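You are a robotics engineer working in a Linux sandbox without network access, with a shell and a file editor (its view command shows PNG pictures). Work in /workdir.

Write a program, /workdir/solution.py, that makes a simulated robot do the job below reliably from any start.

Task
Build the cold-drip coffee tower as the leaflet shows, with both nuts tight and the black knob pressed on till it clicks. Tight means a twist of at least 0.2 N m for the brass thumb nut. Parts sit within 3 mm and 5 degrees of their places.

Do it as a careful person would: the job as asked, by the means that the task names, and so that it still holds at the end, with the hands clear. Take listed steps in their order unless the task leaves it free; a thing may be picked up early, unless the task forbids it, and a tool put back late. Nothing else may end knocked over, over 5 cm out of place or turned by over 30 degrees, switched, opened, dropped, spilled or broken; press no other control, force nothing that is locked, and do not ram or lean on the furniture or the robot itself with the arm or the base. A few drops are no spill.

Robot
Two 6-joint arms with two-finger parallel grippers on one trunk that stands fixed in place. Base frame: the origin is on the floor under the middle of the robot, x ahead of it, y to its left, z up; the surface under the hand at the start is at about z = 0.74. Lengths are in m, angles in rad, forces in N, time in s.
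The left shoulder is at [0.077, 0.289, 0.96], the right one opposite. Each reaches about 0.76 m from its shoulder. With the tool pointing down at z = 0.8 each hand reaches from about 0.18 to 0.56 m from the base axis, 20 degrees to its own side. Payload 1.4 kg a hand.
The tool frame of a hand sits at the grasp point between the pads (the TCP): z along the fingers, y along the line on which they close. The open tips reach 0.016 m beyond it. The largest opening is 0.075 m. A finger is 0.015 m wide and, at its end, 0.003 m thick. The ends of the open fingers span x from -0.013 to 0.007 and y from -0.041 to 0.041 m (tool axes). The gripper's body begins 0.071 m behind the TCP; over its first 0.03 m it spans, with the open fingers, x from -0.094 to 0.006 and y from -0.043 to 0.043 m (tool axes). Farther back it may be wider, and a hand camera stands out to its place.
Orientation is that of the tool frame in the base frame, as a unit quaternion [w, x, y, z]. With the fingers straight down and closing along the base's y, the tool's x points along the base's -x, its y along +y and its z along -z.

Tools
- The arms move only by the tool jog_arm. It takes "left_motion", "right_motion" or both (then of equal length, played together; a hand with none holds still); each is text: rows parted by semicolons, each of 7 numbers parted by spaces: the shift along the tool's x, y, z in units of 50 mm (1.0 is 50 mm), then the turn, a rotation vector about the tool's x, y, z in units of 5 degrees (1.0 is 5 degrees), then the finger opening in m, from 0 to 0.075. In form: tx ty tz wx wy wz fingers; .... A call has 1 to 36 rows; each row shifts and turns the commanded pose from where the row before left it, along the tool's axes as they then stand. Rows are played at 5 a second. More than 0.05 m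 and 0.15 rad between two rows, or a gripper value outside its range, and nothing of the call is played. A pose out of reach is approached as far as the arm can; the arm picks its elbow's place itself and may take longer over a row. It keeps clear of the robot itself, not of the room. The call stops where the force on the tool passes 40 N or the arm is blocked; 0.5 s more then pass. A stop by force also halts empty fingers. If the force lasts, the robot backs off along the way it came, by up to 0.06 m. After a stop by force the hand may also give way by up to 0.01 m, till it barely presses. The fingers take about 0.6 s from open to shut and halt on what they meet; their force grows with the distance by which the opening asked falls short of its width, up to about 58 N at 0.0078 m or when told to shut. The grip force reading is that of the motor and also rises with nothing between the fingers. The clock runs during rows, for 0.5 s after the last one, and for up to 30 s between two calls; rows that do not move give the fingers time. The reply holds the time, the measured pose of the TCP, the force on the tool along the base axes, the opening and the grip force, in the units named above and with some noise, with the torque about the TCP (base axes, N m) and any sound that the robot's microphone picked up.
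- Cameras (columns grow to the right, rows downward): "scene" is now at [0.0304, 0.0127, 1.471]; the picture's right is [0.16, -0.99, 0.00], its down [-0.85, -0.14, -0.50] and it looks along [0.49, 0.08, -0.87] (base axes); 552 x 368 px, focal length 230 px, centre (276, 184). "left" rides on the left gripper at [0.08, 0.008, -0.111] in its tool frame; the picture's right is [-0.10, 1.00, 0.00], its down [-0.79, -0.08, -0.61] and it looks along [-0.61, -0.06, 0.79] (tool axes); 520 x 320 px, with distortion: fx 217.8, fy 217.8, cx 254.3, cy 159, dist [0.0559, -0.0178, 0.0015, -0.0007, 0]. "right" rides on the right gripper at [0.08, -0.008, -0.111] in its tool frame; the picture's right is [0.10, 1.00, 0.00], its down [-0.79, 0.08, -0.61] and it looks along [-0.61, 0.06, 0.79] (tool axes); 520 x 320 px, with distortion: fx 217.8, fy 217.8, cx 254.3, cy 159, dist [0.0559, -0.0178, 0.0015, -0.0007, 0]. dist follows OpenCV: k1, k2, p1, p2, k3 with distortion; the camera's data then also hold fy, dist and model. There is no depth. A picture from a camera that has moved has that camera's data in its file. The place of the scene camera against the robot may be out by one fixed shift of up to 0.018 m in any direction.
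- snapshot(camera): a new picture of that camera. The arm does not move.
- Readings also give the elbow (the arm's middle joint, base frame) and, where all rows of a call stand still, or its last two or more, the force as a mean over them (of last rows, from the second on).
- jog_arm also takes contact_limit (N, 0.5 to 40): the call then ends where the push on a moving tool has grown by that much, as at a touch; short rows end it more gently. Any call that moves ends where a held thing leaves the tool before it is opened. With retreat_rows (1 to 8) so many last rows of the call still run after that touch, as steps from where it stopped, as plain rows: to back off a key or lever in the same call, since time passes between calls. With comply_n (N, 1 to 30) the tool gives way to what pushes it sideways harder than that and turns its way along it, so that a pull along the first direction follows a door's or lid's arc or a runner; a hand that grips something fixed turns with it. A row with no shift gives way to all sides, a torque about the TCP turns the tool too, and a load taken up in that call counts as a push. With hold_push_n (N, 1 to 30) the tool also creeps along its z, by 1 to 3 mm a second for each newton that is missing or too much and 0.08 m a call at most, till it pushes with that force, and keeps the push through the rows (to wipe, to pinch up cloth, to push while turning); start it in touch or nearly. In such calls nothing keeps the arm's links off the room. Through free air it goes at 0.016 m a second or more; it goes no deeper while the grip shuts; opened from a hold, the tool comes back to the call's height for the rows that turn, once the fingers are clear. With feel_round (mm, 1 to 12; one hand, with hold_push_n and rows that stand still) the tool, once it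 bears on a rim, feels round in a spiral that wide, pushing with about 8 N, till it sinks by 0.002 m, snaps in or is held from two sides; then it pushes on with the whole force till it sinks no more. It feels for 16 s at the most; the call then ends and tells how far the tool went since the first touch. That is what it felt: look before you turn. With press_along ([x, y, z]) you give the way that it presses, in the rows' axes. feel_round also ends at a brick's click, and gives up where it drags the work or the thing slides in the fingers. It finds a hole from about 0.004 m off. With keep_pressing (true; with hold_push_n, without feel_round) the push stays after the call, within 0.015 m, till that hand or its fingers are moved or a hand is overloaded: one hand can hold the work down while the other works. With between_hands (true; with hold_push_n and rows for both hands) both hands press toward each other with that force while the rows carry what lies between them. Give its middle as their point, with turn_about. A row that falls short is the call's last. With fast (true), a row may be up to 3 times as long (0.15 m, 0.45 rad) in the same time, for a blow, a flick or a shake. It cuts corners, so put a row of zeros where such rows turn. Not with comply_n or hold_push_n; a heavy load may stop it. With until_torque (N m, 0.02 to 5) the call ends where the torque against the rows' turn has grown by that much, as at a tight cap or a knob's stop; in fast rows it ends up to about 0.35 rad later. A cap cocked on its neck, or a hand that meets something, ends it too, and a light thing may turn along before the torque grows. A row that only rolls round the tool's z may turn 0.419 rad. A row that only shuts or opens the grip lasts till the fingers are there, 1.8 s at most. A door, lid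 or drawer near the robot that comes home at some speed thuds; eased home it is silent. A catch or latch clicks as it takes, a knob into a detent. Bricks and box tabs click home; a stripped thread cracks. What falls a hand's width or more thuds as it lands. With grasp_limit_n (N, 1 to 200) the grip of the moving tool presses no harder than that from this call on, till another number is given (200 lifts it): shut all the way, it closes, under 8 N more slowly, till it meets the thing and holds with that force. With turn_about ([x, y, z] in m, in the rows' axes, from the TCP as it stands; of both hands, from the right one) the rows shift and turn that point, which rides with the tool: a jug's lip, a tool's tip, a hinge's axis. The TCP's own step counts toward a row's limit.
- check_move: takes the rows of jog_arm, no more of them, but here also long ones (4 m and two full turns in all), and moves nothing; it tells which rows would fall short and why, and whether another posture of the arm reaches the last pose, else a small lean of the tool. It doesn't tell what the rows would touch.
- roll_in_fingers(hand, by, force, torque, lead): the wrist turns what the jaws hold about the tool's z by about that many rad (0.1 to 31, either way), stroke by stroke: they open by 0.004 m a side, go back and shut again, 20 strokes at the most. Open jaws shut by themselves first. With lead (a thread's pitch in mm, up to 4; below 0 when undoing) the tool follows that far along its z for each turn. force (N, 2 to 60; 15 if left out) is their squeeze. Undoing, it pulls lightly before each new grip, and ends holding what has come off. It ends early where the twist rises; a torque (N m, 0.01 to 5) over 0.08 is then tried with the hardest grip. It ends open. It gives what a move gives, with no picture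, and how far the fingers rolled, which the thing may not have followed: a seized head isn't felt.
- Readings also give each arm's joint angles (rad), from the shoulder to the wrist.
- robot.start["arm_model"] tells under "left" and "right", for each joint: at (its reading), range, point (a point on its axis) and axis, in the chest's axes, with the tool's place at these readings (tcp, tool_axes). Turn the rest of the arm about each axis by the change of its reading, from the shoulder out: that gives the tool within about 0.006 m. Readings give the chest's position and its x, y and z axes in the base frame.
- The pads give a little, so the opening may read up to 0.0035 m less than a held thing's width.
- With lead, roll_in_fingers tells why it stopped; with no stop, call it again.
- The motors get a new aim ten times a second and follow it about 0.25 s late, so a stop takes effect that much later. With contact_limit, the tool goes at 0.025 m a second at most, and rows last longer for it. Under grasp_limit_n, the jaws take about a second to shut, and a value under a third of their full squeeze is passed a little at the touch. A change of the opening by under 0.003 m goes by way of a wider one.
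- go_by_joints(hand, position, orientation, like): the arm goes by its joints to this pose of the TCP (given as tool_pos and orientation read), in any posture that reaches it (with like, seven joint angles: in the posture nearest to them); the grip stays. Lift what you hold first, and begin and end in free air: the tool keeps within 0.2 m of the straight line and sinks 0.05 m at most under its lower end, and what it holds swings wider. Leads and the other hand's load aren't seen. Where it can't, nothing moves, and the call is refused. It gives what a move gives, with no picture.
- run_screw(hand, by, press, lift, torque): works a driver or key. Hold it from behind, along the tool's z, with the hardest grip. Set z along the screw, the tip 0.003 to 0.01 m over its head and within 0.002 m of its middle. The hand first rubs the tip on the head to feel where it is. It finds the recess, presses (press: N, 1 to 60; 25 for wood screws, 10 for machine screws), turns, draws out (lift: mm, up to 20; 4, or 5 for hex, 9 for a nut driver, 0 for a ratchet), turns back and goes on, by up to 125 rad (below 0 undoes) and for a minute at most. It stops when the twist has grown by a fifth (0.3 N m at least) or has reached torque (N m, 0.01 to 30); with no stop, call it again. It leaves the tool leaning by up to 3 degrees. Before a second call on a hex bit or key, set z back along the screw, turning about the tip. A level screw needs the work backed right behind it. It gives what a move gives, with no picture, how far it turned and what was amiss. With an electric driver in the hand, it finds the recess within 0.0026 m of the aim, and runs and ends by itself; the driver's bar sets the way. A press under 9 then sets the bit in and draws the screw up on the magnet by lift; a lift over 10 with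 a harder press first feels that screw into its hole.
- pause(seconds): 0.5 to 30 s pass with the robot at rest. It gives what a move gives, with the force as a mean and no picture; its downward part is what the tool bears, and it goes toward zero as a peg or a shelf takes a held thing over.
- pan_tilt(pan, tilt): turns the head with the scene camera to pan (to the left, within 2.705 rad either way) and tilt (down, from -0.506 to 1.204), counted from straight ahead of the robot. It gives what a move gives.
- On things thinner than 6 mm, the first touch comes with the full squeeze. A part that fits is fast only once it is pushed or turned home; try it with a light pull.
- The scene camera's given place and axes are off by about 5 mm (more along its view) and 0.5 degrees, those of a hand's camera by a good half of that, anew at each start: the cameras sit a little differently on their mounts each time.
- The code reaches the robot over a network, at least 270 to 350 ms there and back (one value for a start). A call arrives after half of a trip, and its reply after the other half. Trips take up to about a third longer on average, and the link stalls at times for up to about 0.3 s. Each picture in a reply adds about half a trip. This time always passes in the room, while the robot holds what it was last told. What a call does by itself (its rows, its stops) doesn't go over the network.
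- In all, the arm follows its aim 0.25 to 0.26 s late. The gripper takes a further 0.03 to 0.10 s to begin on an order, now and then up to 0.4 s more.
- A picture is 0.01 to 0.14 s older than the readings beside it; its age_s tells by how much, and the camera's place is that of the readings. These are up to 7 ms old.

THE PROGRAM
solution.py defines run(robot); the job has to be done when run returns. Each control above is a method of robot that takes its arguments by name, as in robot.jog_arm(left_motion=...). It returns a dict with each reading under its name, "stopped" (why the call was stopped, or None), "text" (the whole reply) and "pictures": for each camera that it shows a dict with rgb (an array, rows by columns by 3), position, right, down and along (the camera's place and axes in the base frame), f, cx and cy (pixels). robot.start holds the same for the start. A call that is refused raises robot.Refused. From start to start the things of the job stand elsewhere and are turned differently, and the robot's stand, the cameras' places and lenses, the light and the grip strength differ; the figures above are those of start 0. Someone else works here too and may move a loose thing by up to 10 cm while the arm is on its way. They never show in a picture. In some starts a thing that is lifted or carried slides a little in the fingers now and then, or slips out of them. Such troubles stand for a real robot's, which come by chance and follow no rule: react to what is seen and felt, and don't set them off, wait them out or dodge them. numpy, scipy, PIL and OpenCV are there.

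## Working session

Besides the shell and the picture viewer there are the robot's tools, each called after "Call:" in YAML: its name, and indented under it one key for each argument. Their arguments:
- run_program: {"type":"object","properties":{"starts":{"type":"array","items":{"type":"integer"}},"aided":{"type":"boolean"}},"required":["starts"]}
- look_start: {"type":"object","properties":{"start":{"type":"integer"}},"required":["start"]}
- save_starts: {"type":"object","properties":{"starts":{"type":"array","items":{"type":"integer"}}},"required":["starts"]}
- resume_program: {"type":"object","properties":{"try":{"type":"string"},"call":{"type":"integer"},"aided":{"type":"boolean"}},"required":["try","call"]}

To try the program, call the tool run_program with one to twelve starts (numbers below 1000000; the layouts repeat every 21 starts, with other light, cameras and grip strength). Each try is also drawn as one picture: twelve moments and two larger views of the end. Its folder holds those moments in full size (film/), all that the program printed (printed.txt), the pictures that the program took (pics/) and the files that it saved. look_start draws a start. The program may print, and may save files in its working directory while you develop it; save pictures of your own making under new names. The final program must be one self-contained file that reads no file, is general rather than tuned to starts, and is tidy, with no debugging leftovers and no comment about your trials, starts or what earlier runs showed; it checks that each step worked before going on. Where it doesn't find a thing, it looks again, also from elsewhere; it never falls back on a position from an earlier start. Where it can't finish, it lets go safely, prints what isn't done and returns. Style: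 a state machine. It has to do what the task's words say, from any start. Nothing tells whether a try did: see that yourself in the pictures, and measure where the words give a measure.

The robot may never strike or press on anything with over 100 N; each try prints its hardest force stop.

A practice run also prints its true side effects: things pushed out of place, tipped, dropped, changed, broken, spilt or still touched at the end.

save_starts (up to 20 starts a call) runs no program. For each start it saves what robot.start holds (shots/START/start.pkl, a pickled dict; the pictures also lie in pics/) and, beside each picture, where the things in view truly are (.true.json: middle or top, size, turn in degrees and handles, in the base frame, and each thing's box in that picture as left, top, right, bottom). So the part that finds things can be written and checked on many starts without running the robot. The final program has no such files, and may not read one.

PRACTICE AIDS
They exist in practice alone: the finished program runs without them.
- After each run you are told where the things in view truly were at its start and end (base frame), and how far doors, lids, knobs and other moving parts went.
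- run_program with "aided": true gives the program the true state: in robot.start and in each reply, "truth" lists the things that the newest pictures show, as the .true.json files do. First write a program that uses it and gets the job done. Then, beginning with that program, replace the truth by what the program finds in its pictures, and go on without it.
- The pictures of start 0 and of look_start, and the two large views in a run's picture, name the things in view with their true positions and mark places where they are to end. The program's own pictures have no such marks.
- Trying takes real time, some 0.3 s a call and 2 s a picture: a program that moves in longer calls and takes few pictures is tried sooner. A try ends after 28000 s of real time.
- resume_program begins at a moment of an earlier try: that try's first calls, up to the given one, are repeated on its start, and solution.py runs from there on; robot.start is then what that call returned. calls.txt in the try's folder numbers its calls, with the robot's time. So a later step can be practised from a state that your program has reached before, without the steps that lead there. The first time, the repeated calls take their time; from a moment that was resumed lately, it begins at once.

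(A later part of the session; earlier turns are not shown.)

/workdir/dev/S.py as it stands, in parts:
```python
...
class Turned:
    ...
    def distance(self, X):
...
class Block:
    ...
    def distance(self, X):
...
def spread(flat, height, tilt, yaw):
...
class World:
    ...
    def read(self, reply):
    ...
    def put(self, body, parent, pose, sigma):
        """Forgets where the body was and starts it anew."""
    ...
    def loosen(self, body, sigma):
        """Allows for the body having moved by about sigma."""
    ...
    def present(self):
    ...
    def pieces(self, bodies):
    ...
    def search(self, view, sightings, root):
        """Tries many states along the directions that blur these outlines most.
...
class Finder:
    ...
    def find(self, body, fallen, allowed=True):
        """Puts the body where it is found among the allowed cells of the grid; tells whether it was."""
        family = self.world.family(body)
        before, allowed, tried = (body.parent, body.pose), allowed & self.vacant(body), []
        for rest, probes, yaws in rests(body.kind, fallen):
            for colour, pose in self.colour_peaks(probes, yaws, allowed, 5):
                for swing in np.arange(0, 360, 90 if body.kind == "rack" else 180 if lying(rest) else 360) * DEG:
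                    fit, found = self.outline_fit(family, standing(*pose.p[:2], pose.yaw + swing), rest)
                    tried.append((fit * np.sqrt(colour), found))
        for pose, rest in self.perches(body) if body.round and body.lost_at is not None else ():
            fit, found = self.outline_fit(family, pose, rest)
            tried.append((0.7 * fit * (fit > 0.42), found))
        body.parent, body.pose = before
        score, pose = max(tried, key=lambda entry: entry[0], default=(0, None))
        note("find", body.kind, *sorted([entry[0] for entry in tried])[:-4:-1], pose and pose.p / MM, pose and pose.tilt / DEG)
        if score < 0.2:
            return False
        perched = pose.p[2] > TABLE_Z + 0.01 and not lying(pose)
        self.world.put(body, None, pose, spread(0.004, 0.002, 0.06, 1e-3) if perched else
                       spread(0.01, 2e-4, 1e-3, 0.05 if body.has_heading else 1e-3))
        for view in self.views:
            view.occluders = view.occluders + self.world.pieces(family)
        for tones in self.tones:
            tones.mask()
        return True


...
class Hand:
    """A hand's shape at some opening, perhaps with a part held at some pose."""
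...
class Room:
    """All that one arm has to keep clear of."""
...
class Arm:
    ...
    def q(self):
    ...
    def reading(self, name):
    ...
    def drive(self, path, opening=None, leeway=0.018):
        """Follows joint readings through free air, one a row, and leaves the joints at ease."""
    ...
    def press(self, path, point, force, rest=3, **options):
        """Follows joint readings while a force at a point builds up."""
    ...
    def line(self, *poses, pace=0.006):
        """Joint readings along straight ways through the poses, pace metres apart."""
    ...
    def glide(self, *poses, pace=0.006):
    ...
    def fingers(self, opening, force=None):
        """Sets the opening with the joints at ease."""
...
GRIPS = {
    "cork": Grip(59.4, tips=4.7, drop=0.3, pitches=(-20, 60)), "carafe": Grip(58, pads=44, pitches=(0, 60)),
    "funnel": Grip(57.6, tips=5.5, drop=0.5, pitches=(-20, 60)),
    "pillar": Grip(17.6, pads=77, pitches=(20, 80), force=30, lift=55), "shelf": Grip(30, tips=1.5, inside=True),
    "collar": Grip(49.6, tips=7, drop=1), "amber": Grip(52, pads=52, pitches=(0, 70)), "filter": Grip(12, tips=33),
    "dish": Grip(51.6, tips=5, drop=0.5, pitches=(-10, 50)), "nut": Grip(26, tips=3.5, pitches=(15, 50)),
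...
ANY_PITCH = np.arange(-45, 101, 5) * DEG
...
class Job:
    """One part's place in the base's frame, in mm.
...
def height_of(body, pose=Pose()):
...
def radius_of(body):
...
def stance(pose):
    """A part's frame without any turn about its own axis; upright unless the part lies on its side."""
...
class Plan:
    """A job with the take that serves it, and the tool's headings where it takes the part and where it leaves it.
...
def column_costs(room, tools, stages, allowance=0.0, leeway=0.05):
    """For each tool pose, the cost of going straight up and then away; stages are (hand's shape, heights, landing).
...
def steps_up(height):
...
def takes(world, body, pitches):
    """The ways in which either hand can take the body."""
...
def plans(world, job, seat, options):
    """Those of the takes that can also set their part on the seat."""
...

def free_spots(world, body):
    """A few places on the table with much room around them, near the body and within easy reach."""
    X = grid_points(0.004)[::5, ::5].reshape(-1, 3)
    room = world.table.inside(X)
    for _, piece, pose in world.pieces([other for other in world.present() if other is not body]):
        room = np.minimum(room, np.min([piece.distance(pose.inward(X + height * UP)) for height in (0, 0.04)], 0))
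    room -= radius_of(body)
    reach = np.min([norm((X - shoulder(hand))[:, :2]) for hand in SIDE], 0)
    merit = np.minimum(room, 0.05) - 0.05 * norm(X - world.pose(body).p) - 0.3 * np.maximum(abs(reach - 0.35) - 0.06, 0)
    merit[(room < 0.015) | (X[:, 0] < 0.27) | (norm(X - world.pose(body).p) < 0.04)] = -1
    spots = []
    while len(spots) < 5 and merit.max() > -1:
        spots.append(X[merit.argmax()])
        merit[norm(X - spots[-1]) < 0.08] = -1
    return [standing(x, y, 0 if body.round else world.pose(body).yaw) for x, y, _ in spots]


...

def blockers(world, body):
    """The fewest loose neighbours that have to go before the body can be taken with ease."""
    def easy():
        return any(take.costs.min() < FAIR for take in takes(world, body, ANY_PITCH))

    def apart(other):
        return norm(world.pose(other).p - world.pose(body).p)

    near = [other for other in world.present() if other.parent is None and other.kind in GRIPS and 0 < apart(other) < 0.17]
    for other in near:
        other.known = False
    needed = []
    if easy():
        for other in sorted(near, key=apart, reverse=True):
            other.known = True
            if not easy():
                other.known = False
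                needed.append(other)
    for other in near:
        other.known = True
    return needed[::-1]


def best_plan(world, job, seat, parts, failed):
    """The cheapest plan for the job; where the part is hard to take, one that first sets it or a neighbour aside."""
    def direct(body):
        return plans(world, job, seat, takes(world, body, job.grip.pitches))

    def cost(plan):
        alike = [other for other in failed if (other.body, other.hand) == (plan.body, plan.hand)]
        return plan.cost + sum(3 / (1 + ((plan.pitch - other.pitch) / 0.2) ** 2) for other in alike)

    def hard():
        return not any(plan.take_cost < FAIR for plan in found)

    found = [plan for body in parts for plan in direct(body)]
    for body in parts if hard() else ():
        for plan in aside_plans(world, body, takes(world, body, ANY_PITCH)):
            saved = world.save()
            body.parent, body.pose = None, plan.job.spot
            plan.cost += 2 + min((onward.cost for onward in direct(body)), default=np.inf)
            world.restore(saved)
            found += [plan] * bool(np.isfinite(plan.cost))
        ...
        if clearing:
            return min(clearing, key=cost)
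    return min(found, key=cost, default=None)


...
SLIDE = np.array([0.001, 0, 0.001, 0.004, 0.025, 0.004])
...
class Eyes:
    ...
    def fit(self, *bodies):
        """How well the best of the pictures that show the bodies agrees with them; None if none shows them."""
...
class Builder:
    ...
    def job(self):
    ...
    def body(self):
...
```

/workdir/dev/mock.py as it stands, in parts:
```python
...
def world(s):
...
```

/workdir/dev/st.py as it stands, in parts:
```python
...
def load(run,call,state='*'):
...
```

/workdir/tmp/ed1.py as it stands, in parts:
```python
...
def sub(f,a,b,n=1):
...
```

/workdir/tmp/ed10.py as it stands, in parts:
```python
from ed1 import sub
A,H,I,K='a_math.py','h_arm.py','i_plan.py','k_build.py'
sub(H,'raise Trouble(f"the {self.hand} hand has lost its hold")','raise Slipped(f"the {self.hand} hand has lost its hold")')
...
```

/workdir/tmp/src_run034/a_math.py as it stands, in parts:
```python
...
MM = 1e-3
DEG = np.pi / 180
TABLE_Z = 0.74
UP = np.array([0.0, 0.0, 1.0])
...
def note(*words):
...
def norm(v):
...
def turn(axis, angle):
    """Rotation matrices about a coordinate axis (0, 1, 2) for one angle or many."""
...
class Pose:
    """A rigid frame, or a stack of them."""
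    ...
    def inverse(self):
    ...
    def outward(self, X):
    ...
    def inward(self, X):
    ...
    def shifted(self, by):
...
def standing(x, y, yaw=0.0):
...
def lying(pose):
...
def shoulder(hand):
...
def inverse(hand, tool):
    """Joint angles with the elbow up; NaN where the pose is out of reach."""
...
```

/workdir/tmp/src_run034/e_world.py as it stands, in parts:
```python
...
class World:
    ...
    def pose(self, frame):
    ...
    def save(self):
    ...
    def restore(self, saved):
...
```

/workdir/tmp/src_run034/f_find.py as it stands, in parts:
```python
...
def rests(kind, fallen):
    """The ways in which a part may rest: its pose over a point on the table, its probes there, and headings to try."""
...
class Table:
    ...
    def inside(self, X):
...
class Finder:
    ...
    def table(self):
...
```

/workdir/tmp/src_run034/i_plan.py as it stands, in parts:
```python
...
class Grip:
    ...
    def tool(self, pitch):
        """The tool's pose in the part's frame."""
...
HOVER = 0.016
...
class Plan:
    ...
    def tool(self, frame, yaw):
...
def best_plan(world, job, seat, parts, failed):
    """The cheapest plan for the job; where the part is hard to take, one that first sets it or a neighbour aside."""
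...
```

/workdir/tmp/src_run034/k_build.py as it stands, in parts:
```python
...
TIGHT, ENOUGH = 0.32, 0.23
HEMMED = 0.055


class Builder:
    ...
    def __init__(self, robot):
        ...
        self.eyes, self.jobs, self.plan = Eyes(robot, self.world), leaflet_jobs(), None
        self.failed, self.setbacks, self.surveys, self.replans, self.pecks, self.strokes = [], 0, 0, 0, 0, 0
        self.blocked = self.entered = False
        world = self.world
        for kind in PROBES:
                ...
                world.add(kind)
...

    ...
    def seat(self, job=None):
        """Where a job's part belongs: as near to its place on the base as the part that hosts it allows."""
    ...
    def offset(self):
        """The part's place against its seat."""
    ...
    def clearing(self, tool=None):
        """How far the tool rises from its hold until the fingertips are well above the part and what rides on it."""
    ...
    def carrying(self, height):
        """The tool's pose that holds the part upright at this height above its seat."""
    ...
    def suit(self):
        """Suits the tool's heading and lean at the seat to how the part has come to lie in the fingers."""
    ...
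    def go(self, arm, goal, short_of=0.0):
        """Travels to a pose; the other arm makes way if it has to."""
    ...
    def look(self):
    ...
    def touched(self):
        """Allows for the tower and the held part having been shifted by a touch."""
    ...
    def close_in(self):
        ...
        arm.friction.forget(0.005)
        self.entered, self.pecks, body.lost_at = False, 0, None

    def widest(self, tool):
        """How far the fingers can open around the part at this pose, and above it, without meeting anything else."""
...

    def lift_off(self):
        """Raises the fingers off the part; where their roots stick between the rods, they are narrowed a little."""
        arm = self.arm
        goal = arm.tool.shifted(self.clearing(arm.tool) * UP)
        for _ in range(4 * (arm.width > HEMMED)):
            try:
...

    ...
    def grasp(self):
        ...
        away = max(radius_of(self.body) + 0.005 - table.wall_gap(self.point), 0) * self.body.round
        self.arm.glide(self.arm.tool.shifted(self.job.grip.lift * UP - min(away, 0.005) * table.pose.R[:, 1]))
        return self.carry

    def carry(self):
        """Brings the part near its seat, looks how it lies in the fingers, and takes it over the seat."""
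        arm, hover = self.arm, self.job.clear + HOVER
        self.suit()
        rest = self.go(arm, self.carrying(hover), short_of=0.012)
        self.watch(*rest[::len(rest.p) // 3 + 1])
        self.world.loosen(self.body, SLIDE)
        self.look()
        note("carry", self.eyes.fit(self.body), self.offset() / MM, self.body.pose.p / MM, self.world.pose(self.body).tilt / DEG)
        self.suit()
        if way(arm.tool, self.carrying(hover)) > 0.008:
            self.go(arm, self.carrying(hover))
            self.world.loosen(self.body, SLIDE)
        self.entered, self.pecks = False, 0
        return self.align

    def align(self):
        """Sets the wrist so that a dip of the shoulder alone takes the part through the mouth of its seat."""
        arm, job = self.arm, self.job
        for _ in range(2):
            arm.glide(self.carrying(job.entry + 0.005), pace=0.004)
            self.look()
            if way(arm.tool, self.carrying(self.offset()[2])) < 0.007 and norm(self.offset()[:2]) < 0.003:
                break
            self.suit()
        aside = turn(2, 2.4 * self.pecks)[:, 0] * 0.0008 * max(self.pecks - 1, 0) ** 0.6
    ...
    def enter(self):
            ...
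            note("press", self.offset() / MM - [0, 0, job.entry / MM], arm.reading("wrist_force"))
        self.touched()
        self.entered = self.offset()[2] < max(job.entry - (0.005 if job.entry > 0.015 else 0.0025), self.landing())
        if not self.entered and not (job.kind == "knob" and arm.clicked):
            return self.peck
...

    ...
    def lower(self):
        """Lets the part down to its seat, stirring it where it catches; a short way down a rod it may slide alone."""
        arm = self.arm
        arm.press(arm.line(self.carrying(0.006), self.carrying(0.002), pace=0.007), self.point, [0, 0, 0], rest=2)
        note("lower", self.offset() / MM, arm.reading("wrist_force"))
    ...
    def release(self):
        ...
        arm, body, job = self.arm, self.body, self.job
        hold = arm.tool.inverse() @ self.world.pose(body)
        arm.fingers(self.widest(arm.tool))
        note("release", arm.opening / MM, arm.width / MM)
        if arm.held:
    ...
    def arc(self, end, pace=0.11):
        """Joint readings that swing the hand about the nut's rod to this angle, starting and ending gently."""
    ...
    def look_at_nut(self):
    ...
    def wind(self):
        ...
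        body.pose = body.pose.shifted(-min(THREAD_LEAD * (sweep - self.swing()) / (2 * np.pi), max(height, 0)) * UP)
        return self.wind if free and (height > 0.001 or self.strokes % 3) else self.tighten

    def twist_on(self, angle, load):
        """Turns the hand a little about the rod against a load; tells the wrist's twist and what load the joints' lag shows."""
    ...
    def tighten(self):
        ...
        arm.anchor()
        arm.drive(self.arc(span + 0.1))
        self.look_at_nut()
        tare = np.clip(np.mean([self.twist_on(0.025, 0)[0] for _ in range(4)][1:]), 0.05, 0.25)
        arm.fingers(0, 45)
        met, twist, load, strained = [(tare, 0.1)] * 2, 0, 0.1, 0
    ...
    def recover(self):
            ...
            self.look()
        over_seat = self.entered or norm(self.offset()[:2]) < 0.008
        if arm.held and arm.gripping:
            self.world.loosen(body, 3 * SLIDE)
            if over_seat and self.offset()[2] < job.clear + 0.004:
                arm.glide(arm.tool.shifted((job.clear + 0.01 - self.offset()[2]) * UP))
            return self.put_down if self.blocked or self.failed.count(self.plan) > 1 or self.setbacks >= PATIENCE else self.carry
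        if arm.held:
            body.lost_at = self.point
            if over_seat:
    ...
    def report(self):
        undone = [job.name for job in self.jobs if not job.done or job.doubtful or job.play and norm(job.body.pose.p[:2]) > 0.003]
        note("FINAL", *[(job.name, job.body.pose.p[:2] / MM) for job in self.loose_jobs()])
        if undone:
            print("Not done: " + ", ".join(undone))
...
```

```bash
cd /workdir/tmp; cat > e20.py <<'E'
from ed1 import sub
sub('i_plan', '''        return plans(world, job, seat, takes(world, body, job.grip.pitches))
''', '''        return plans(world, job, seat, takes(world, body, ANY_PITCH if lying(world.pose(body)) else job.grip.pitches))
''')
sub('i_plan', '''    return min(found, key=cost, default=None)
''', '''    return min(found or turning_plans(world, parts[0]), key=cost, default=None)
''')
sub('i_plan', '''def blockers(world, body):''', '''def turning_plans(world, body):
    """Plans that lay a fallen part down again, at a place and a heading where the tool can take it more from its top."""
    frame, grip, saved, found = stance(world.pose(body)), GRIPS[body.kind], world.save(), []
    if not lying(frame):
        return found
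    middle = frame.outward(height_of(body) / 2 * UP[None])[0]
    spots = [middle] + [spot.p for spot in free_spots(world, body, 0.27, height_of(body) / 2)[:3]]
    options = sorted(takes(world, body, np.array([-110, -90, -70, 90, 110]) * DEG), key=lambda take: take.costs[0])[:3]
    for spot, heading in product(spots, np.arange(-90, 91, 30) * DEG):
        laid = Pose([*spot[:2], middle[2]], turn(2, heading - np.arctan2(*frame.R[1::-1, 2]))) @ frame.shifted(-middle)
        room, ways = Room(world, "left", [body], alone=True), []
        for take in options:
            room, tools = Room(world, take.hand, [body], alone=True), laid @ Pose(R=turn(2, take.yaws)) @ take.hold
            stages = [(Hand(world, take.hand, grip.opening), steps_up(0.04), True),
                      (Hand(world, take.hand, grip.width, body, take.hold.inverse()), [0.015, 0.04], False)]
            cost = take.costs[0] + column_costs(room, tools, stages)[0]
            ways += [Plan(Job(f"{body.kind} turned", body.kind, spot=laid), take, *take.yaws.repeat(2), 0, take.costs[0], cost)]
        plan = min(ways, key=lambda way_: way_.cost, default=None)
        if plan and np.isfinite(plan.cost):
            body.pose = laid
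            plan.cost += min((10 * take.pitch + take.costs[0] for take in takes(world, body, ANY_PITCH[20::2])), default=np.inf)
            world.restore(saved)
            found += [plan] * bool(np.isfinite(plan.cost))
    return found


def blockers(world, body):''')
sub('i_plan', '''        room, ways = Room(world, "left", [body], alone=True), []
''', '''        ways = []
''')
sub('i_plan', '''def free_spots(world, body):
    """A few places on the table with much room around them, near the body and within easy reach."""''', '''def free_spots(world, body, distance=0.35, radius=0.0):
    """A few places on the table with much room around them, near the body and at about this distance from a shoulder."""''')
sub('i_plan', "    room -= radius_of(body)\n", "    room -= max(radius_of(body), radius)\n")
sub('i_plan', "abs(reach - 0.35)", "abs(reach - distance)")
sub('f_find', '''                    tried.append((fit * np.sqrt(colour), found))
''', '''                    either_way_up = body.kind == "pillar" and lying(rest)
                    tried.append((fit * np.sqrt(colour) * (not either_way_up or found.R[0, 2] > 0), found))
''')
E
head -n 12 ed1.py; sed -n 1,30p ../src/a_math.py; grep -n "def save" -A14 ../src/e_world.py; grep -n "def shifted" -A4 ../src/a_math.py; grep -n "def lying" -A3 ../src/*.py
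```

```text
import re
def sub(f,a,b,n=1):
    p='/workdir/src/'+f;s=open(p).read();assert s.count(a)>=1,(f,a);assert n==0 or s.count(a)==n,(f,a,s.count(a));open(p,'w').write(s.replace(a,b))
"""Builds the cold-drip coffee tower.

One Kalman filter holds the arms' calibration and the pose of every part; it is fed by fitting the parts'
outlines to the pictures. A planner picks hand and grasp for each part, and a state machine takes the parts
through grasp, carry, seat and check in the leaflet's order. Lengths are in m, except in the shape tables (mm).
"""
import os

os.environ.setdefault("OPENBLAS_NUM_THREADS", "1")

import cv2
import numpy as np
from scipy.sparse.csgraph import dijkstra
from scipy.spatial import ConvexHull
from scipy.spatial.transform import Rotation

cv2.setNumThreads(1)

MM = 1e-3
DEG = np.pi / 180
TABLE_Z = 0.74
UP = np.array([0.0, 0.0, 1.0])
SIDE = {"left": 1, "right": -1}
OTHER = {"left": "right", "right": "left"}


def note(*words):
    pass


223:    def save(self):
224-        return self.x.copy(), self.P.copy(), [(body.parent, body.pose, body.known) for body in self.bodies]
225-
226-    def restore(self, saved):
227-        self.x, self.P = saved[0].copy(), saved[1].copy()
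228-        for body, state in zip(self.bodies, saved[2]):
229-            body.parent, body.pose, body.known = state
230-
231-    def of_kind(self, kind):
232-        return [body for body in self.bodies if body.kind == kind]
233-
234-    def present(self):
235-        return [body for body in self.bodies
236-                if body.known and (not isinstance(body.parent, Body) or body.parent.known)]
237-
100:    def shifted(self, by):
101-        return Pose(self.p + by, self.R)
102-
103-    @property
104-    def yaw(self):
../src/a_math.py:136:def lying(pose):
../src/a_math.py-137-    return pose.tilt > 0.6
../src/a_math.py-138-
../src/a_math.py-139-
```

```bash
cd /workdir/tmp; sed -i "s/sub('i_plan'/sub('i_plan.py'/; s/sub('f_find'/sub('f_find.py'/" e20.py; cat >> e20.py <<'E'
sub('a_math.py', 'import os\n\n', 'import os\nfrom itertools import product\n\n')
K='k_build.py'
sub(K, '''        arm, hover = self.arm, self.job.clear + HOVER
        self.suit()
''', '''        arm, hover = self.arm, self.job.clear + HOVER
        self.suit()
''')
sub(K, '''        self.arm.glide(self.arm.tool.shifted(self.job.grip.lift * UP - min(away, 0.005) * table.pose.R[:, 1]))
        return self.carry
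''', '''        self.arm.glide(self.arm.tool.shifted(self.job.grip.lift * UP - min(away, 0.005) * table.pose.R[:, 1]))
        return self.lay if lying(self.seat()) else self.carry

    def lay(self):
        """Lays a fallen part down again with its new heading."""
        arm, goal = self.arm, self.plan.tool(self.seat(), self.plan.leave_yaw)
        self.go(arm, goal.shifted(0.015 * UP))
        arm.press(arm.line(goal, pace=0.004), self.point, [0, 0, 0])
        arm.fingers(self.job.grip.opening)
        self.world.put(self.body, None, self.seat(), spread(0.006, 2e-4, 1e-3, 0.1))
        self.setbacks += 1
        self.lift_off(self.clearing(arm.tool))
        return self.check
''')
sub(K, '''    def lift_off(self):
        """Raises the fingers off the part; where their roots stick between the rods, they are narrowed a little."""
        arm = self.arm
        goal = arm.tool.shifted(self.clearing(arm.tool) * UP)
''', '''    def lift_off(self, height):
        """Raises the fingers off the part; where their roots stick between the rods, they are narrowed a little."""
        arm = self.arm
        goal = arm.tool.shifted(height * UP)
''')
sub(K, '''        hold = arm.tool.inverse() @ self.world.pose(body)
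        arm.fingers(self.widest(arm.tool))
''', '''        hold, rise = arm.tool.inverse() @ self.world.pose(body), self.clearing(arm.tool)
        arm.fingers(self.widest(arm.tool))
''')
sub(K, '''        self.touched()
        self.lift_off()
''', '''        self.touched()
        self.lift_off(max(rise, self.clearing(arm.tool)))
''')
sub(K, '''        """Lets the part down to its seat, stirring it where it catches; a short way down a rod it may slide alone."""
        arm = self.arm
''', '''        """Lets the part down in short stages, and stirs it near its seat; the last bit of a rod it may slide alone."""
        arm = self.arm
        if self.offset()[2] > 0.05 and not self.body.round:
            self.look()
            self.suit()
        while self.offset()[2] > STAGE + 0.008:
            height = self.offset()[2] - STAGE
            arm.press(arm.line(self.carrying(height)), self.point, [0, 0, 0], rest=1)
            note("stage", (self.offset() - height * UP) / MM, height / MM, arm.reading("wrist_force"))
            if norm(self.offset() - height * UP) > 0.009:
                return self.ease
''')
sub(K, '''        self.look()
        return self.release if self.offset()[2] < min(0.015, self.job.entry - 0.01) else self.peck
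''', '''        self.look()
        return self.release if self.offset()[2] < min(0.015, self.job.entry - 0.01) else self.ease

    def ease(self):
        """Takes the load off a part that has caught, and rights it; one that stays wedged on a rod is let slide alone."""
        arm, job = self.arm, self.job
        if not job.on_rods or self.offset()[2] > job.entry - 0.012:
            return self.peck
        arm.press(arm.line(self.carrying(self.offset()[2])), self.point, [0, 0, 0])
        self.touched()
        self.world.loosen(self.body, 3 * SLIDE)
        self.look()
        self.suit()
        note("EASE", self.offset() / MM, self.world.pose(self.body).tilt / DEG, self.eyes.fit(self.body))
        arm.press(arm.line(self.carrying(self.offset()[2] + 0.002), pace=0.003), self.point, [0, 0, 0])
        self.wedges += 1
        return self.lower if self.wedges < 4 else self.release
''')
sub(K, "self.entered, self.pecks, body.lost_at = False, 0, None", "self.entered, self.pecks, self.wedges, body.lost_at = False, 0, 0, None")
sub(K, '''        self.failed, self.setbacks, self.surveys, self.replans, self.pecks, self.strokes = [], 0, 0, 0, 0, 0
        self.blocked = self.entered = False
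''', '''        self.setbacks = self.surveys = self.replans = self.pecks = self.wedges = self.strokes = 0
        self.failed, self.blocked, self.entered = [], False, False
''')
sub(K, "HEMMED = 0.055\n", "HEMMED, STAGE = 0.055, 0.02\n")
sub(K, '''        if arm.held and arm.gripping:
            self.world.loosen(body, 3 * SLIDE)
''', '''        if arm.held and arm.gripping:
            self.world.loosen(body, 3 * SLIDE)
            if lying(self.seat()):
                return self.lay
            if self.blocked and self.entered and job.on_rods and job.fast:
                return self.release
''')
sub(K, '''        over_seat = self.entered or norm(self.offset()[:2]) < 0.008
''', '''        over_seat = self.entered or norm(self.offset()[:2]) < 0.008 and not lying(self.seat())
''')
# nuts
sub(K, '''        return self.wind if free and (height > 0.001 or self.strokes % 3) else self.tighten
''', '''        resists = not free or near and arm.reading("torque")[2] > 0.14
        return self.tighten if resists or height < 0.001 and self.strokes % 3 == 0 else self.wind
''')
sub(K, '''        arm.drive(self.arc(span + 0.1))
        self.look_at_nut()
        tare = np.clip(np.mean([self.twist_on(0.025, 0)[0] for _ in range(4)][1:]), 0.05, 0.25)
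''', '''        arm.drive(self.arc(span + 0.2))
        self.look_at_nut()
        arm.drive(self.arc(span + 0.08))
        tare = np.clip(np.mean([self.twist_on(0.025, 0)[0] for _ in range(3)][1:]), 0.09, 0.25)
''')
sub(K, '''        undone = [job.name for job in self.jobs if not job.done or job.doubtful or job.play and norm(job.body.pose.p[:2]) > 0.003]
''', '''        undone = [job.name for job in self.jobs if not job.done or job.doubtful
                  or job.play and job.kind != "filter" and norm(job.body.pose.p[:2]) > 0.003]
''')
E
python3 e20.py && cd ../dev && python3 build.py && cat > l2.py <<'E'
from st import *
import sys,glob,re
S.note=lambda *a:None
run=sys.argv[1]; rng=np.random.default_rng(int(sys.argv[2]))
log=open(glob.glob('/workdir/runs/%s*/log.txt'%run)[0]).read()
for name in sys.argv[3:]:
    m=re.search(r'^(\d+) \d+ PLAN %s'%name,log,re.M)
    if not m: continue
    for trial in range(8):
        b=load(run,int(m[1]),'choose'); w=b.world
        job=next(j for j in b.jobs if not j.done); seat=b.seat(job)
        body=[x for x in w.present() if x.kind==job.kind and not x.built][0]
        rest=rests(job.kind,True)[-1][0]
        for _ in range(200):
            x,y,h=rng.uniform(.27,.56),rng.uniform(-.15,.4),rng.uniform(-np.pi,np.pi)
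            if job.kind=='pillar': h/=2
            X=np.array([[x,y,TABLE_Z+z] for z in (.005,.03)])
            room=min(p.distance(q.inward(X)).min() for _,p,q in w.pieces([o for o in w.present() if o is not body]))
            if room>height_of(body)/2+.008 and w.table.inside(X).min()>.04: break
        body.parent,body.pose=None,standing(x,y,h)@rest
        out=[]; t=time.time()
        for step in range(4):
            parts=[body]
            p=best_plan(w,job,seat,parts,[])
            if p is None: out.append('NONE'); break
            out.append('%s %s %d c%.1f/%.1f'%(p.job.name,p.hand[0],p.pitch/DEG,p.take_cost,p.cost))
            if not p.job.spot: break
            p.body.parent,p.body.pose=None,p.job.spot
        print(job.kind,'%.2f %.2f h%d'%(x,y,h/DEG),out,'%.0fs'%(time.time()-t),flush=True)
E
(OMP_NUM_THREADS=1 timeout 280 python3 l2.py 034_start49 1 "water flask" amber carafe knob > ../tmp/l2a.txt 2>&1 &); OMP_NUM_THREADS=1 timeout 280 python3 l2.py 034_start50 2 "lower pillar 2" "upper pillar 2" needle > ../tmp/l2b.txt 2>&1; cat ../tmp/l2a.txt ../tmp/l2b.txt
```

```text
flask 0.42 0.37 h-128 ['water flask l -40 c0.3/1.6'] 0s
flask 0.28 0.26 h13 ['water flask l 55 c0.2/0.7'] 1s
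flask 0.37 0.28 h-70 ['flask turned l 110 c0.9/11.2', 'water flask l 55 c0.3/0.8'] 6s
flask 0.40 -0.08 h-34 ['flask turned l 110 c0.3/10.6', 'water flask l 55 c0.2/0.7'] 6s
flask 0.33 -0.01 h90 ['flask turned l -110 c0.7/13.8', 'water flask l 59 c0.3/0.9'] 4s
flask 0.55 0.25 h14 ['NONE'] 1s
flask 0.35 -0.06 h169 ['water flask r 65 c2.9/3.6'] 1s
flask 0.28 0.14 h-14 ['water flask r 100 c7.0/9.1'] 1s
amber 0.31 0.30 h65 ['amber turned l 110 c0.4/10.7', 'amber cylinder l 59 c0.2/0.9'] 8s
amber 0.52 0.33 h-10 ['amber cylinder l 90 c0.1/2.5'] 0s
amber 0.48 0.31 h-78 ['amber turned l 110 c1.2/11.5', 'amber cylinder l 59 c0.2/0.9'] 6s
amber 0.51 0.34 h57 ['amber cylinder l 80 c0.4/1.7'] 0s
amber 0.34 0.27 h-103 ['amber cylinder l 65 c1.1/1.9'] 1s
amber 0.32 0.06 h-65 ['amber cylinder l 70 c0.3/1.3'] 1s
amber 0.27 -0.01 h-28 ['amber cylinder l 75 c0.2/1.2'] 1s
amber 0.29 -0.01 h94 ['amber cylinder r 65 c0.3/1.1'] 1s
carafe 0.36 0.02 h27 ['carafe turned l -110 c2.1/14.2', 'carafe l 65 c1.8/2.7'] 5s
carafe 0.41 -0.03 h-132 ['carafe l 65 c0.8/1.7'] 1s
carafe 0.32 0.07 h-96 ['carafe l 65 c0.3/1.2'] 1s
carafe 0.31 0.13 h-128 ['carafe l 70 c2.2/3.3'] 1s
carafe 0.33 0.08 h-13 ['carafe turned l 110 c0.2/10.9', 'carafe l 65 c0.2/1.1'] 6s
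carafe 0.31 0.06 h-57 ['carafe l 70 c0.3/1.3'] 1s
carafe 0.30 0.11 h-146 ['carafe turned r -90 c0.3/10.8', 'carafe l 65 c0.2/1.1'] 7s
pillar 0.35 0.01 h56 ['pillar turned l 110 c1.6/12.4', 'lower pillar 2 l 59 c0.3/1.5'] 8s
pillar 0.30 0.18 h41 ['pillar turned l 110 c0.6/11.3', 'lower pillar 2 l 59 c0.3/1.5'] 7s
pillar 0.38 -0.05 h-27 ['lower pillar 2 r 80 c0.4/2.4'] 1s
pillar 0.28 0.06 h-24 ['lower pillar 2 l 70 c0.2/1.7'] 1s
pillar 0.31 0.06 h12 ['pillar turned l 110 c0.6/11.3', 'lower pillar 2 l 59 c0.3/1.5'] 7s
pillar 0.28 0.19 h-1 ['pillar turned r -110 c3.2/15.4', 'lower pillar 2 l 65 c0.3/1.6'] 6s
pillar 0.28 0.14 h-43 ['lower pillar 2 l 80 c1.7/4.3'] 1s
pillar 0.40 -0.03 h70 ['pillar turned r 110 c0.3/12.6', 'lower pillar 2 r 80 c1.0/3.0'] 7s
pillar 0.36 0.37 h-70 ['pillar turned l 110 c0.8/11.6', 'upper pillar 2 l 59 c0.3/1.4'] 6s
pillar 0.45 0.35 h75 ['upper pillar 2 l 85 c0.9/2.9'] 1s
pillar 0.51 0.35 h56 ['pillar turned l 110 c3.1/13.9', 'upper pillar 2 l 59 c0.3/1.4'] 4s
pillar 0.29 0.11 h63 ['upper pillar 2 r 95 c0.3/2.5'] 1s
pillar 0.38 0.34 h-31 ['NONE'] 1s
pillar 0.29 0.15 h31 ['pillar turned l 110 c1.6/12.3', 'upper pillar 2 l 59 c0.3/1.4'] 7s
pillar 0.31 0.18 h-64 ['upper pillar 2 l 70 c0.6/2.0'] 1s
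pillar 0.36 0.05 h21 ['pillar turned l -110 c2.8/15.8', 'upper pillar 2 r 85 c0.1/2.0'] 3s
needle 0.49 0.33 h151 ['needle turned l -90 c0.1/14.0', 'needle l 65 c0.7/2.7'] 4s
needle 0.55 0.31 h6 ['needle l 100 c0.3/10.6'] 0s
needle 0.38 0.39 h84 ['needle l 90 c0.7/6.4'] 0s
needle 0.27 0.35 h-94 ['needle l 59 c0.6/2.2'] 1s
needle 0.32 0.17 h-106 ['needle l 59 c0.4/2.0'] 1s
needle 0.43 0.37 h131 ['needle l 70 c3.1/6.6'] 1s
needle 0.34 0.35 h-36 ['needle l 100 c2.4/12.7'] 0s
needle 0.42 0.03 h179 ['needle aside r -45 c0.3/4.6', 'needle l 40 c0.3/0.8'] 5s
```

```bash
cd /workdir; awk '$2>=738 && $2<=885' runs/034_start48/log.txt | grep -v "grasp miss\|suit" | cut -c1-130; echo; awk '$2>=1022 && $2<=1174' runs/034_start48/log.txt | grep -v "grasp miss\|suit\| align " | cut -c1-130; echo; awk '$2>=934 && $2<=1055' runs/034_start50/log.txt | grep -v "grasp miss\|suit\| align " | cut -c1-130
```

```text
313 738 CHECK filter disc 0.50 [0.2 0.8 0.4] 0.95 0.70
313 738 PLAN flask aside left 10 0.12 0.16 12 -6 0
321 776 approach 0.75
324 784 width 57.70 17.9
329 796 carry 0.80 [ 2.2 -1.7 18.4] [12.2 -0.1 67.4] 0.63
332 800 align 0.80 [-0.9  0.6  4.1] 0.20 [  0.   14.2   0.  -12.8  -2.5   0. ] [0.2 0.2 0.2]
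333 804 align 0.80 [1.6 0.3 4. ] 0.41 [ 0.  14.4  0.  -4.8 -1.6  0. ] [0.3 0.2 0.2]
334 806 align 0.80 [2.3 0.2 4. ] 0.54 [ 0.  14.6  0.  -2.7 -1.3  0. ] [0.3 0.3 0.2]
335 807 align 0.80 [ 3.4 -0.   3.8] 0.76 [ 0.  14.3  0.   0.9 -0.8  0. ] [0.4 0.3 0.2]
336 809 enter [-0.1  0.3  0.2] [-0.7 -0.2  4.2]
337 811 press [0.3 0.3 0.2] [ 1.3 -1.  -0.6]
340 815 release 74.00 73.40
343 819 PLAN drip dish left 40 0.92 1.22 90 -2 0
351 839 approach 0.79
354 847 width 50.20 17.4
359 863 carry 0.69 [-1.3  0.2 19. ] [ 8.9 -0.2 20.4] 0.79
365 870 align 0.70 [-2.6  0.8  9.4] 0.53 [  0.   12.5   0.  -13.8   1.5   0. ] [0.2 0.1 0.1]
366 874 align 0.70 [-0.2 -0.6 10.2] 0.06 [ 0.  11.8  0.  -1.9  3.5  0. ] [0.3 0.2 0.3]
367 875 align 0.70 [-0.1 -0.5 10.3] 0.08 [ 0.  12.   0.  -1.8  2.6  0. ] [0.3 0.2 0.3]
368 877 enter [-0.7  0.  -3.9] [-1.   0.4 -0.1]
369 879 press [ 0.5 -0.9 -5.2] [ 2.1 -1.5  0.5]
371 879 centre [ 0.3 -0.7  1. ]
372 882 release 67.60 67.50
375 885 CHECK drip dish 0.76 [-0.3 -0.2  0.5] 0.17 0.75
375 885 PLAN upper pillar 1 left 45 0.27 1.06 -18 -2 0

431 1022 CHECK upper pillar 2 0.75 [ 0.9  0.1 -0.1] 0.46 0.69
431 1022 PLAN upper shelf right 45 0.63 1.83 72 69 0
441 1044 amiss base 0.35
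441 1044 MOVED base [ 3.6  2.1 -0. ] 0.67
441 1044 amiss shelf 0.19
441 1044 MOVED shelf [ 4.3  3.1 -0. ] 0.70
441 1044 approach 0.70
441 1044 PLAN upper shelf left 30 2.50 3.10 -72 -75 0
449 1066 amiss rack 0.49
449 1066 MOVED rack [-2.4  3.  -0. ] 0.68
449 1066 approach 0.65
449 1066 PLAN upper shelf left 30 2.31 2.92 -72 -75 0
458 1080 approach 0.39
462 1093 width 31.80 0.1
469 1114 carry 0.91 [-1.4  1.2 39.6] [ 8.  -0.4 20.9] 1.22
472 1117 amiss base 0.46
472 1117 MOVED base [-3.1 -1.8  0. ] 0.66
479 1129 enter [-0.3  0.4  0.5] [-2.7 -0.2  1.4]
480 1132 press [-0.6 -0.4 -0.1] [ 2.  -0.4  1.8]
481 1134 press [ 0.1  0.8 -0.6] [-3.6  1.4  5.4]
488 1144 enter [-0.5 -0.4 -0.6] [-0.1 -0.7  0.8]
489 1146 press [-0.3  0.9 -0.6] [ 2.8 -0.6  2.8]
490 1148 press [-0.2  0.3 -1. ] [-3.2  0.5  2. ]
495 1155 amiss rack 0.29
495 1155 find rack 0.16 0.16 0.14 [ 456.4 -127.2  740. ] 0.00
498 1163 enter [ 0.6 -0.2 -2.8] [-1.3 -0.4 -1.1]
499 1165 press [ -0.4   1.4 -11.7] [ 2.8 -0.1  0.5]
500 1167 lower [-0.2  0.2  3.2] [3.  0.3 0.3]
501 1169 lower2 [ 0.4  1.  -0.3] [-2.2  0.5 -0.6]
502 1172 release 4.00 4.30
505 1174 amiss rack 0.48
505 1174 find rack 0.16 0.13 0.13 [ 459.2 -123.5  740. ] 0.00
505 1174 CHECK upper shelf 0.75 [-0.6  0.5 -0.1] 0.63 0.72
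505 1174 PLAN nut 1 left 40 0.12 3.74 -48 -26 60

399 934 CHECK upper pillar 2 0.78 [ 0.5 -0.6 -0.1] 0.17 0.70
399 934 PLAN upper shelf left 20 0.32 0.47 -66 -52 0
407 958 approach 0.72
414 975 width 31.10 0.1
419 990 carry 0.88 [-1.9 -0.7 38.5] [ 3.2 -0.1 20.6] 1.16
424 998 enter [ 0.3 -0.1 -2. ] [-0.5 -0.1 -0.4]
425 1000 press [ -0.8   0.6 -12.3] [ 1.5  0.  -0.7]
426 1002 lower [0.  0.3 9.9] [ 1.2 -1.   1.3]
427 1004 lower2 [-0.3 -0.2  8.9] [-3.5  1.2  1.6]
430 1009 release 4.00 5.30
433 1011 CHECK upper shelf 0.62 [-1.1 -1.   3.4] 5.37 0.68
433 1011 SETBACK check the upper shelf does not sit right 
439 1018 revisit 0.76 [1.2 0.  5.8] 4.68
445 1034 width 31.60 0.0
450 1042 enter [-0.7  0.6 -5.2] [-0.6 -0.4 -0.2]
451 1044 press [ -0.8   0.1 -12.1] [ 2.8 -1.   0.1]
452 1046 lower [ 0.1 -0.1 11.3] [-0.1 -2.   3.5]
453 1048 lower2 [0.1 0.  9.9] [-2.9  0.7  3.2]
456 1053 release 4.00 5.50
459 1055 CHECK upper shelf 0.44 [-0.3 -0.8  0.8] 0.29 0.63
459 1055 PLAN nut 1 left 30 0.14 3.39 -6 -22 66
```

```bash
cd /workdir; cat tmp/l2a.txt | tail -n 9; for r in runs/02[5-9]_* runs/031_* runs/034_*; do [ -f $r/log.txt ] && awk -v r=$r '/PLAN/{f=0} /PLAN upper shelf/{f=1} /PLAN .* pillar/{f=2} f==1 && / lower2? /{print r, $0} f==2 && / lower /{gsub(/[\[\]]/," "); if ($6>4) print r, "pillar", $0}' $r/log.txt; done | cut -c1-120
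```

```text
carafe 0.46 0.37 h-54 ['amber aside l 10 c0.2/0.2', 'NONE'] 17s
knob 0.35 0.15 h20 ['NONE'] 1s
knob 0.55 0.10 h121 ['NONE'] 1s
knob 0.29 0.06 h21 ['knob r 95 c2.0/4.1'] 0s
knob 0.54 0.21 h30 ['NONE'] 1s
knob 0.29 -0.12 h-103 ['knob l 90 c0.3/2.0'] 0s
knob 0.31 0.39 h-179 ['knob turned l -90 c0.3/15.0', 'knob l 70 c0.4/1.6'] 4s
knob 0.38 -0.12 h50 ['knob r 70 c0.2/1.4'] 1s
knob 0.28 -0.11 h-151 ['knob l 100 c2.0/4.3'] 1s
runs/027_start21 pillar 431 974 lower   0.5 -0.3  4.2   0.4 0.8 0.3 
runs/027_start21 505 1141 lower [ 1.8 -0.9  9.3] [ 2.4 -0.7  1.5]
runs/027_start21 506 1143 lower2 [ 1.3 -1.7  6.9] [-0.6  0.5  6.1]
runs/027_start21 509 1147 lower2 [ 1.  -0.   7.4] [-3.2  4.5  5.5]
runs/027_start21 512 1151 lower2 [0.6 0.2 6.8] [-3.1  3.3  9.3]
runs/027_start21 522 1166 lower [ 1.2 -0.5 11.8] [ 2.4 -1.3  2.7]
runs/027_start21 523 1168 lower2 [ 0.8 -0.4  9.8] [-1.3 -0.4  5.5]
runs/027_start21 526 1172 lower2 [ 0.7 -0.6  7.9] [-2.7  2.4  5.9]
runs/027_start21 529 1176 lower2 [ 0.7 -0.1  7.4] [-3.   3.   6.5]
runs/027_start21 542 1197 lower [-0.1 -1.4 11.6] [ 3.1 -1.2  1.7]
runs/027_start21 543 1199 lower2 [1.  0.3 9.5] [ 1.1 -0.5  5.2]
runs/027_start21 546 1203 lower2 [ 0.8 -1.1  9.1] [-1.7  1.3 11.4]
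runs/027_start21 549 1207 lower2 [ 0.8 -0.6  9.3] [-0.2 -0.2 13.6]
runs/027_start21 559 1222 lower [ 1.6 -0.2 11.4] [ 3.5 -1.5  2.5]
runs/027_start21 560 1224 lower2 [ 1.  -1.2  9.8] [ 0.4 -0.4  6.6]
runs/027_start21 563 1228 lower2 [ 1.8 -0.1  9.3] [-1.4  1.6  9.1]
runs/027_start21 566 1231 lower2 [1.6 0.  9.6] [ 0.7  0.  15.5]
runs/027_start21 577 1248 lower [ 0.8 -1.9 11.2] [ 3.  -1.6  2.2]
runs/027_start21 578 1250 lower2 [ 2.2 -0.1  9.3] [-1.2 -0.8 10.1]
runs/027_start21 581 1254 lower2 [ 0.9 -2.  10.6] [2.7 0.1 5.7]
runs/027_start21 584 1258 lower2 [1.3 0.3 8.6] [-0.4  0.6 11.1]
runs/027_start21 619 1316 lower [ 0.3 -0.4 10.4] [ 2.  -1.5  1.9]
runs/027_start21 620 1318 lower2 [ 0.2 -0.5  7.9] [-0.7  0.9  8.3]
runs/027_start21 623 1323 lower2 [-1.1 -1.3  6.1] [-3.3  3.   4.6]
runs/027_start21 626 1327 SETBACK lower the shelf has left the fingers
runs/027_start22 pillar 198 467 lower   0.1 -1.1  4.7   0.8 0.1 1.6 
runs/027_start22 pillar 412 935 lower  -0.6  0.6  4.3   -0.8 -0.1  1.3 
runs/027_start22 482 1093 lower [ 1.7 -0.2 12.8] [3.5 2.3 2.3]
runs/027_start22 483 1096 lower2 [-0.4  1.3 10.5] [-1.6 -0.4  4.4]
runs/027_start22 486 1100 lower2 [0.6 0.9 8.9] [-1.7 -3.   5.3]
runs/027_start22 489 1103 lower2 [ 1.  -0.5 10.3] [1.2 2.6 2.7]
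runs/027_start22 506 1130 lower [ 0.5  0.6 22. ] [1.9 1.2 4.4]
runs/027_start22 507 1132 lower2 [ 0.7  0.2 21.1] [-2.8 -3.2  1.7]
runs/027_start22 510 1136 lower2 [ 0.5  1.3 22. ] [-2.  -4.9  4.5]
runs/027_start22 513 1140 lower2 [ 0.6  0.7 22.4] [-2.  -5.3  6.3]
runs/027_start26 pillar 240 498 lower   1.2 -0.3  4.1   0.7 0.1 1.5 
runs/029_start43 pillar 44 108 lower   2.2 -4.6  4.2    0.2 -0.3  1.1 
runs/029_start43 pillar 81 201 lower   4.2 -2.5  6.4   0.5 0.  0.8 
runs/029_start43 pillar 176 425 lower   1.3 -0.8  5.4    0.7 -0.7  1.2 
runs/029_start43 215 511 lower [-0.5  0.8  5.9] [1.9 2.5 0.8]
runs/029_start43 216 512 lower2 [ 0.2 -1.  -0.2] [-0.5  0.2  2.8]
runs/029_start44 pillar 131 316 lower  -0.4 -1.   4.3    0.6 -0.3  1.3 
runs/029_start44 190 448 lower [-0.6 -0.4  1.7] [ 1.5  1.6 -1. ]
runs/029_start44 191 450 lower2 [-0.2 -0.6  0.2] [-0.1  0.9  3.8]
runs/029_start45 240 548 lower [ 0.3 -0.  12.3] [ 2.  -1.   2.9]
runs/029_start45 241 550 lower2 [-0.1 -0.1 10.2] [-2.8  0.8  3.4]
runs/029_start45 242 554 lower2 [0.4 0.7 9.8] [-2.5  0.3  4.8]
runs/029_start45 243 559 lower2 [0.2 0.6 9.7] [-3.9  1.4  5.5]
runs/031_start46 pillar 144 337 lower   0.7 -0.7  4.2   0.4 0.4 0.3 
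runs/031_start46 pillar 363 838 lower  -1.1  0.   4.8   -1.3 -0.6  1.3 
runs/031_start46 pillar 405 932 lower  -1.   0.6  4.9   0.  0.7 1.5 
runs/031_start46 441 1017 lower [0.3 1.  6. ] [3.7 1.7 1. ]
runs/031_start46 442 1019 lower2 [-0.4  0.9 -1. ] [-0.6 -1.1  2.1]
runs/031_start47 pillar 572 1234 lower   1.7 -0.   5.2    0.4 -0.8  2.  
runs/031_start47 645 1404 lower [ 1.9 -0.7  4.1] [2.4 2.1 0.8]
runs/031_start47 646 1405 lower2 [-0.5  1.9  0.7] [0.6 0.7 3.6]
runs/031_start60 pillar 659 1431 lower  -0.2  0.4  4.6   -0.5  0.2  1.1 
runs/031_start60 702 1525 lower [-0.1 -0.6  2.4] [-1.1  1.   0.8]
runs/031_start60 703 1527 lower2 [0.7 0.2 1.6] [-0.8 -0.3  6.8]
runs/031_start63 pillar 173 396 lower  2.5 0.7 7.7   -3.  -1.1  3.9 
runs/031_start63 pillar 449 1041 lower  -0.2 -1.1  4.9   -0.8 -0.1  1.8 
runs/031_start63 479 1117 lower [-1.1 -0.8  3.2] [ 2.3 -1.5 -0.7]
runs/031_start63 480 1119 lower2 [ 0.3 -0.4  1.1] [-1.4  0.2  2.5]
runs/034_start48 pillar 142 346 lower  0.9 1.5 5.1   -3.4  0.6  3.3 
runs/034_start48 500 1167 lower [-0.2  0.2  3.2] [3.  0.3 0.3]
runs/034_start48 501 1169 lower2 [ 0.4  1.  -0.3] [-2.2  0.5 -0.6]
runs/034_start49 pillar 145 343 lower  1.7 0.3 4.2   -0.2 -0.2  0.3 
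runs/034_start49 pillar 392 921 lower   1.5 -0.4  4.1   0.  0.5 0.5 
runs/034_start49 421 991 lower [ 1.3 -0.4  8.9] [ 1.6 -0.8  2.5]
runs/034_start49 422 993 lower2 [ 1.1 -0.8  7.5] [-0.2  1.3  4.2]
runs/034_start50 426 1002 lower [0.  0.3 9.9] [ 1.2 -1.   1.3]
runs/034_start50 427 1004 lower2 [-0.3 -0.2  8.9] [-3.5  1.2  1.6]
runs/034_start50 452 1046 lower [ 0.1 -0.1 11.3] [-0.1 -2.   3.5]
runs/034_start50 453 1048 lower2 [0.1 0.  9.9] [-2.9  0.7  3.2]
```

```bash
cd /workdir; ls runs/027_start21/see | awk -F_ '$1>=500 && $1<=550' | tr '\n' ' '; ls runs/029_start45/see | awk -F_ '$1>=236 && $1<=250' | tr '\n' ' '; cat > tmp/z.py <<'E'
import pickle,cv2,sys,numpy as np,glob
out=[]
for spec in sys.argv[1:]:
    run,n=spec.split(':')
    f=glob.glob('/workdir/runs/%s/see/%04d_*'%(run,int(n)))[0]
    cam,png,dots=pickle.load(open(f,'rb')); im=cv2.imdecode(png,1)[...,::-1]
    c=[d[0].mean(0) for k,d in dots.items() if k[0]=='shelf']; c=min(c,key=lambda p:p[1]) if c else (260,160)
    x,y=int(np.clip(c[0]-100,0,320)),int(np.clip(c[1]-60,0,200))
    im=cv2.resize(np.ascontiguousarray(im[y:y+120,x:x+200]),None,fx=3,fy=3,interpolation=cv2.INTER_CUBIC)
    cv2.putText(im,spec+' '+cam,(5,20),0,.6,(0,255,255),2); out.append(im)
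while len(out)%3: out.append(out[0]*0)
cv2.imwrite('/workdir/tmp/a.png',np.vstack([np.hstack(out[i:i+3]) for i in range(0,len(out),3)]))
E
python3 tmp/z.py 027_start21:507 027_start21:508 027_start21:524 027_start21:525 027_start21:544 027_start21:545 029_start45:244 029_start45:245 034_start50:432 034_start50:433 034_start51:216 034_start51:217
```

```text
0507_left.pkl 0508_right.pkl 0510_left.pkl 0511_right.pkl 0513_left.pkl 0514_right.pkl 0517_left.pkl 0518_right.pkl 0524_left.pkl 0525_right.pkl 0527_left.pkl 0528_right.pkl 0530_left.pkl 0531_right.pkl 0534_left.pkl 0535_right.pkl 0544_left.pkl 0545_right.pkl 0547_left.pkl 0548_right.pkl 0550_left.pkl 0236_left.pkl 0244_right.pkl 0245_left.pkl 0250_right.pkl 
```

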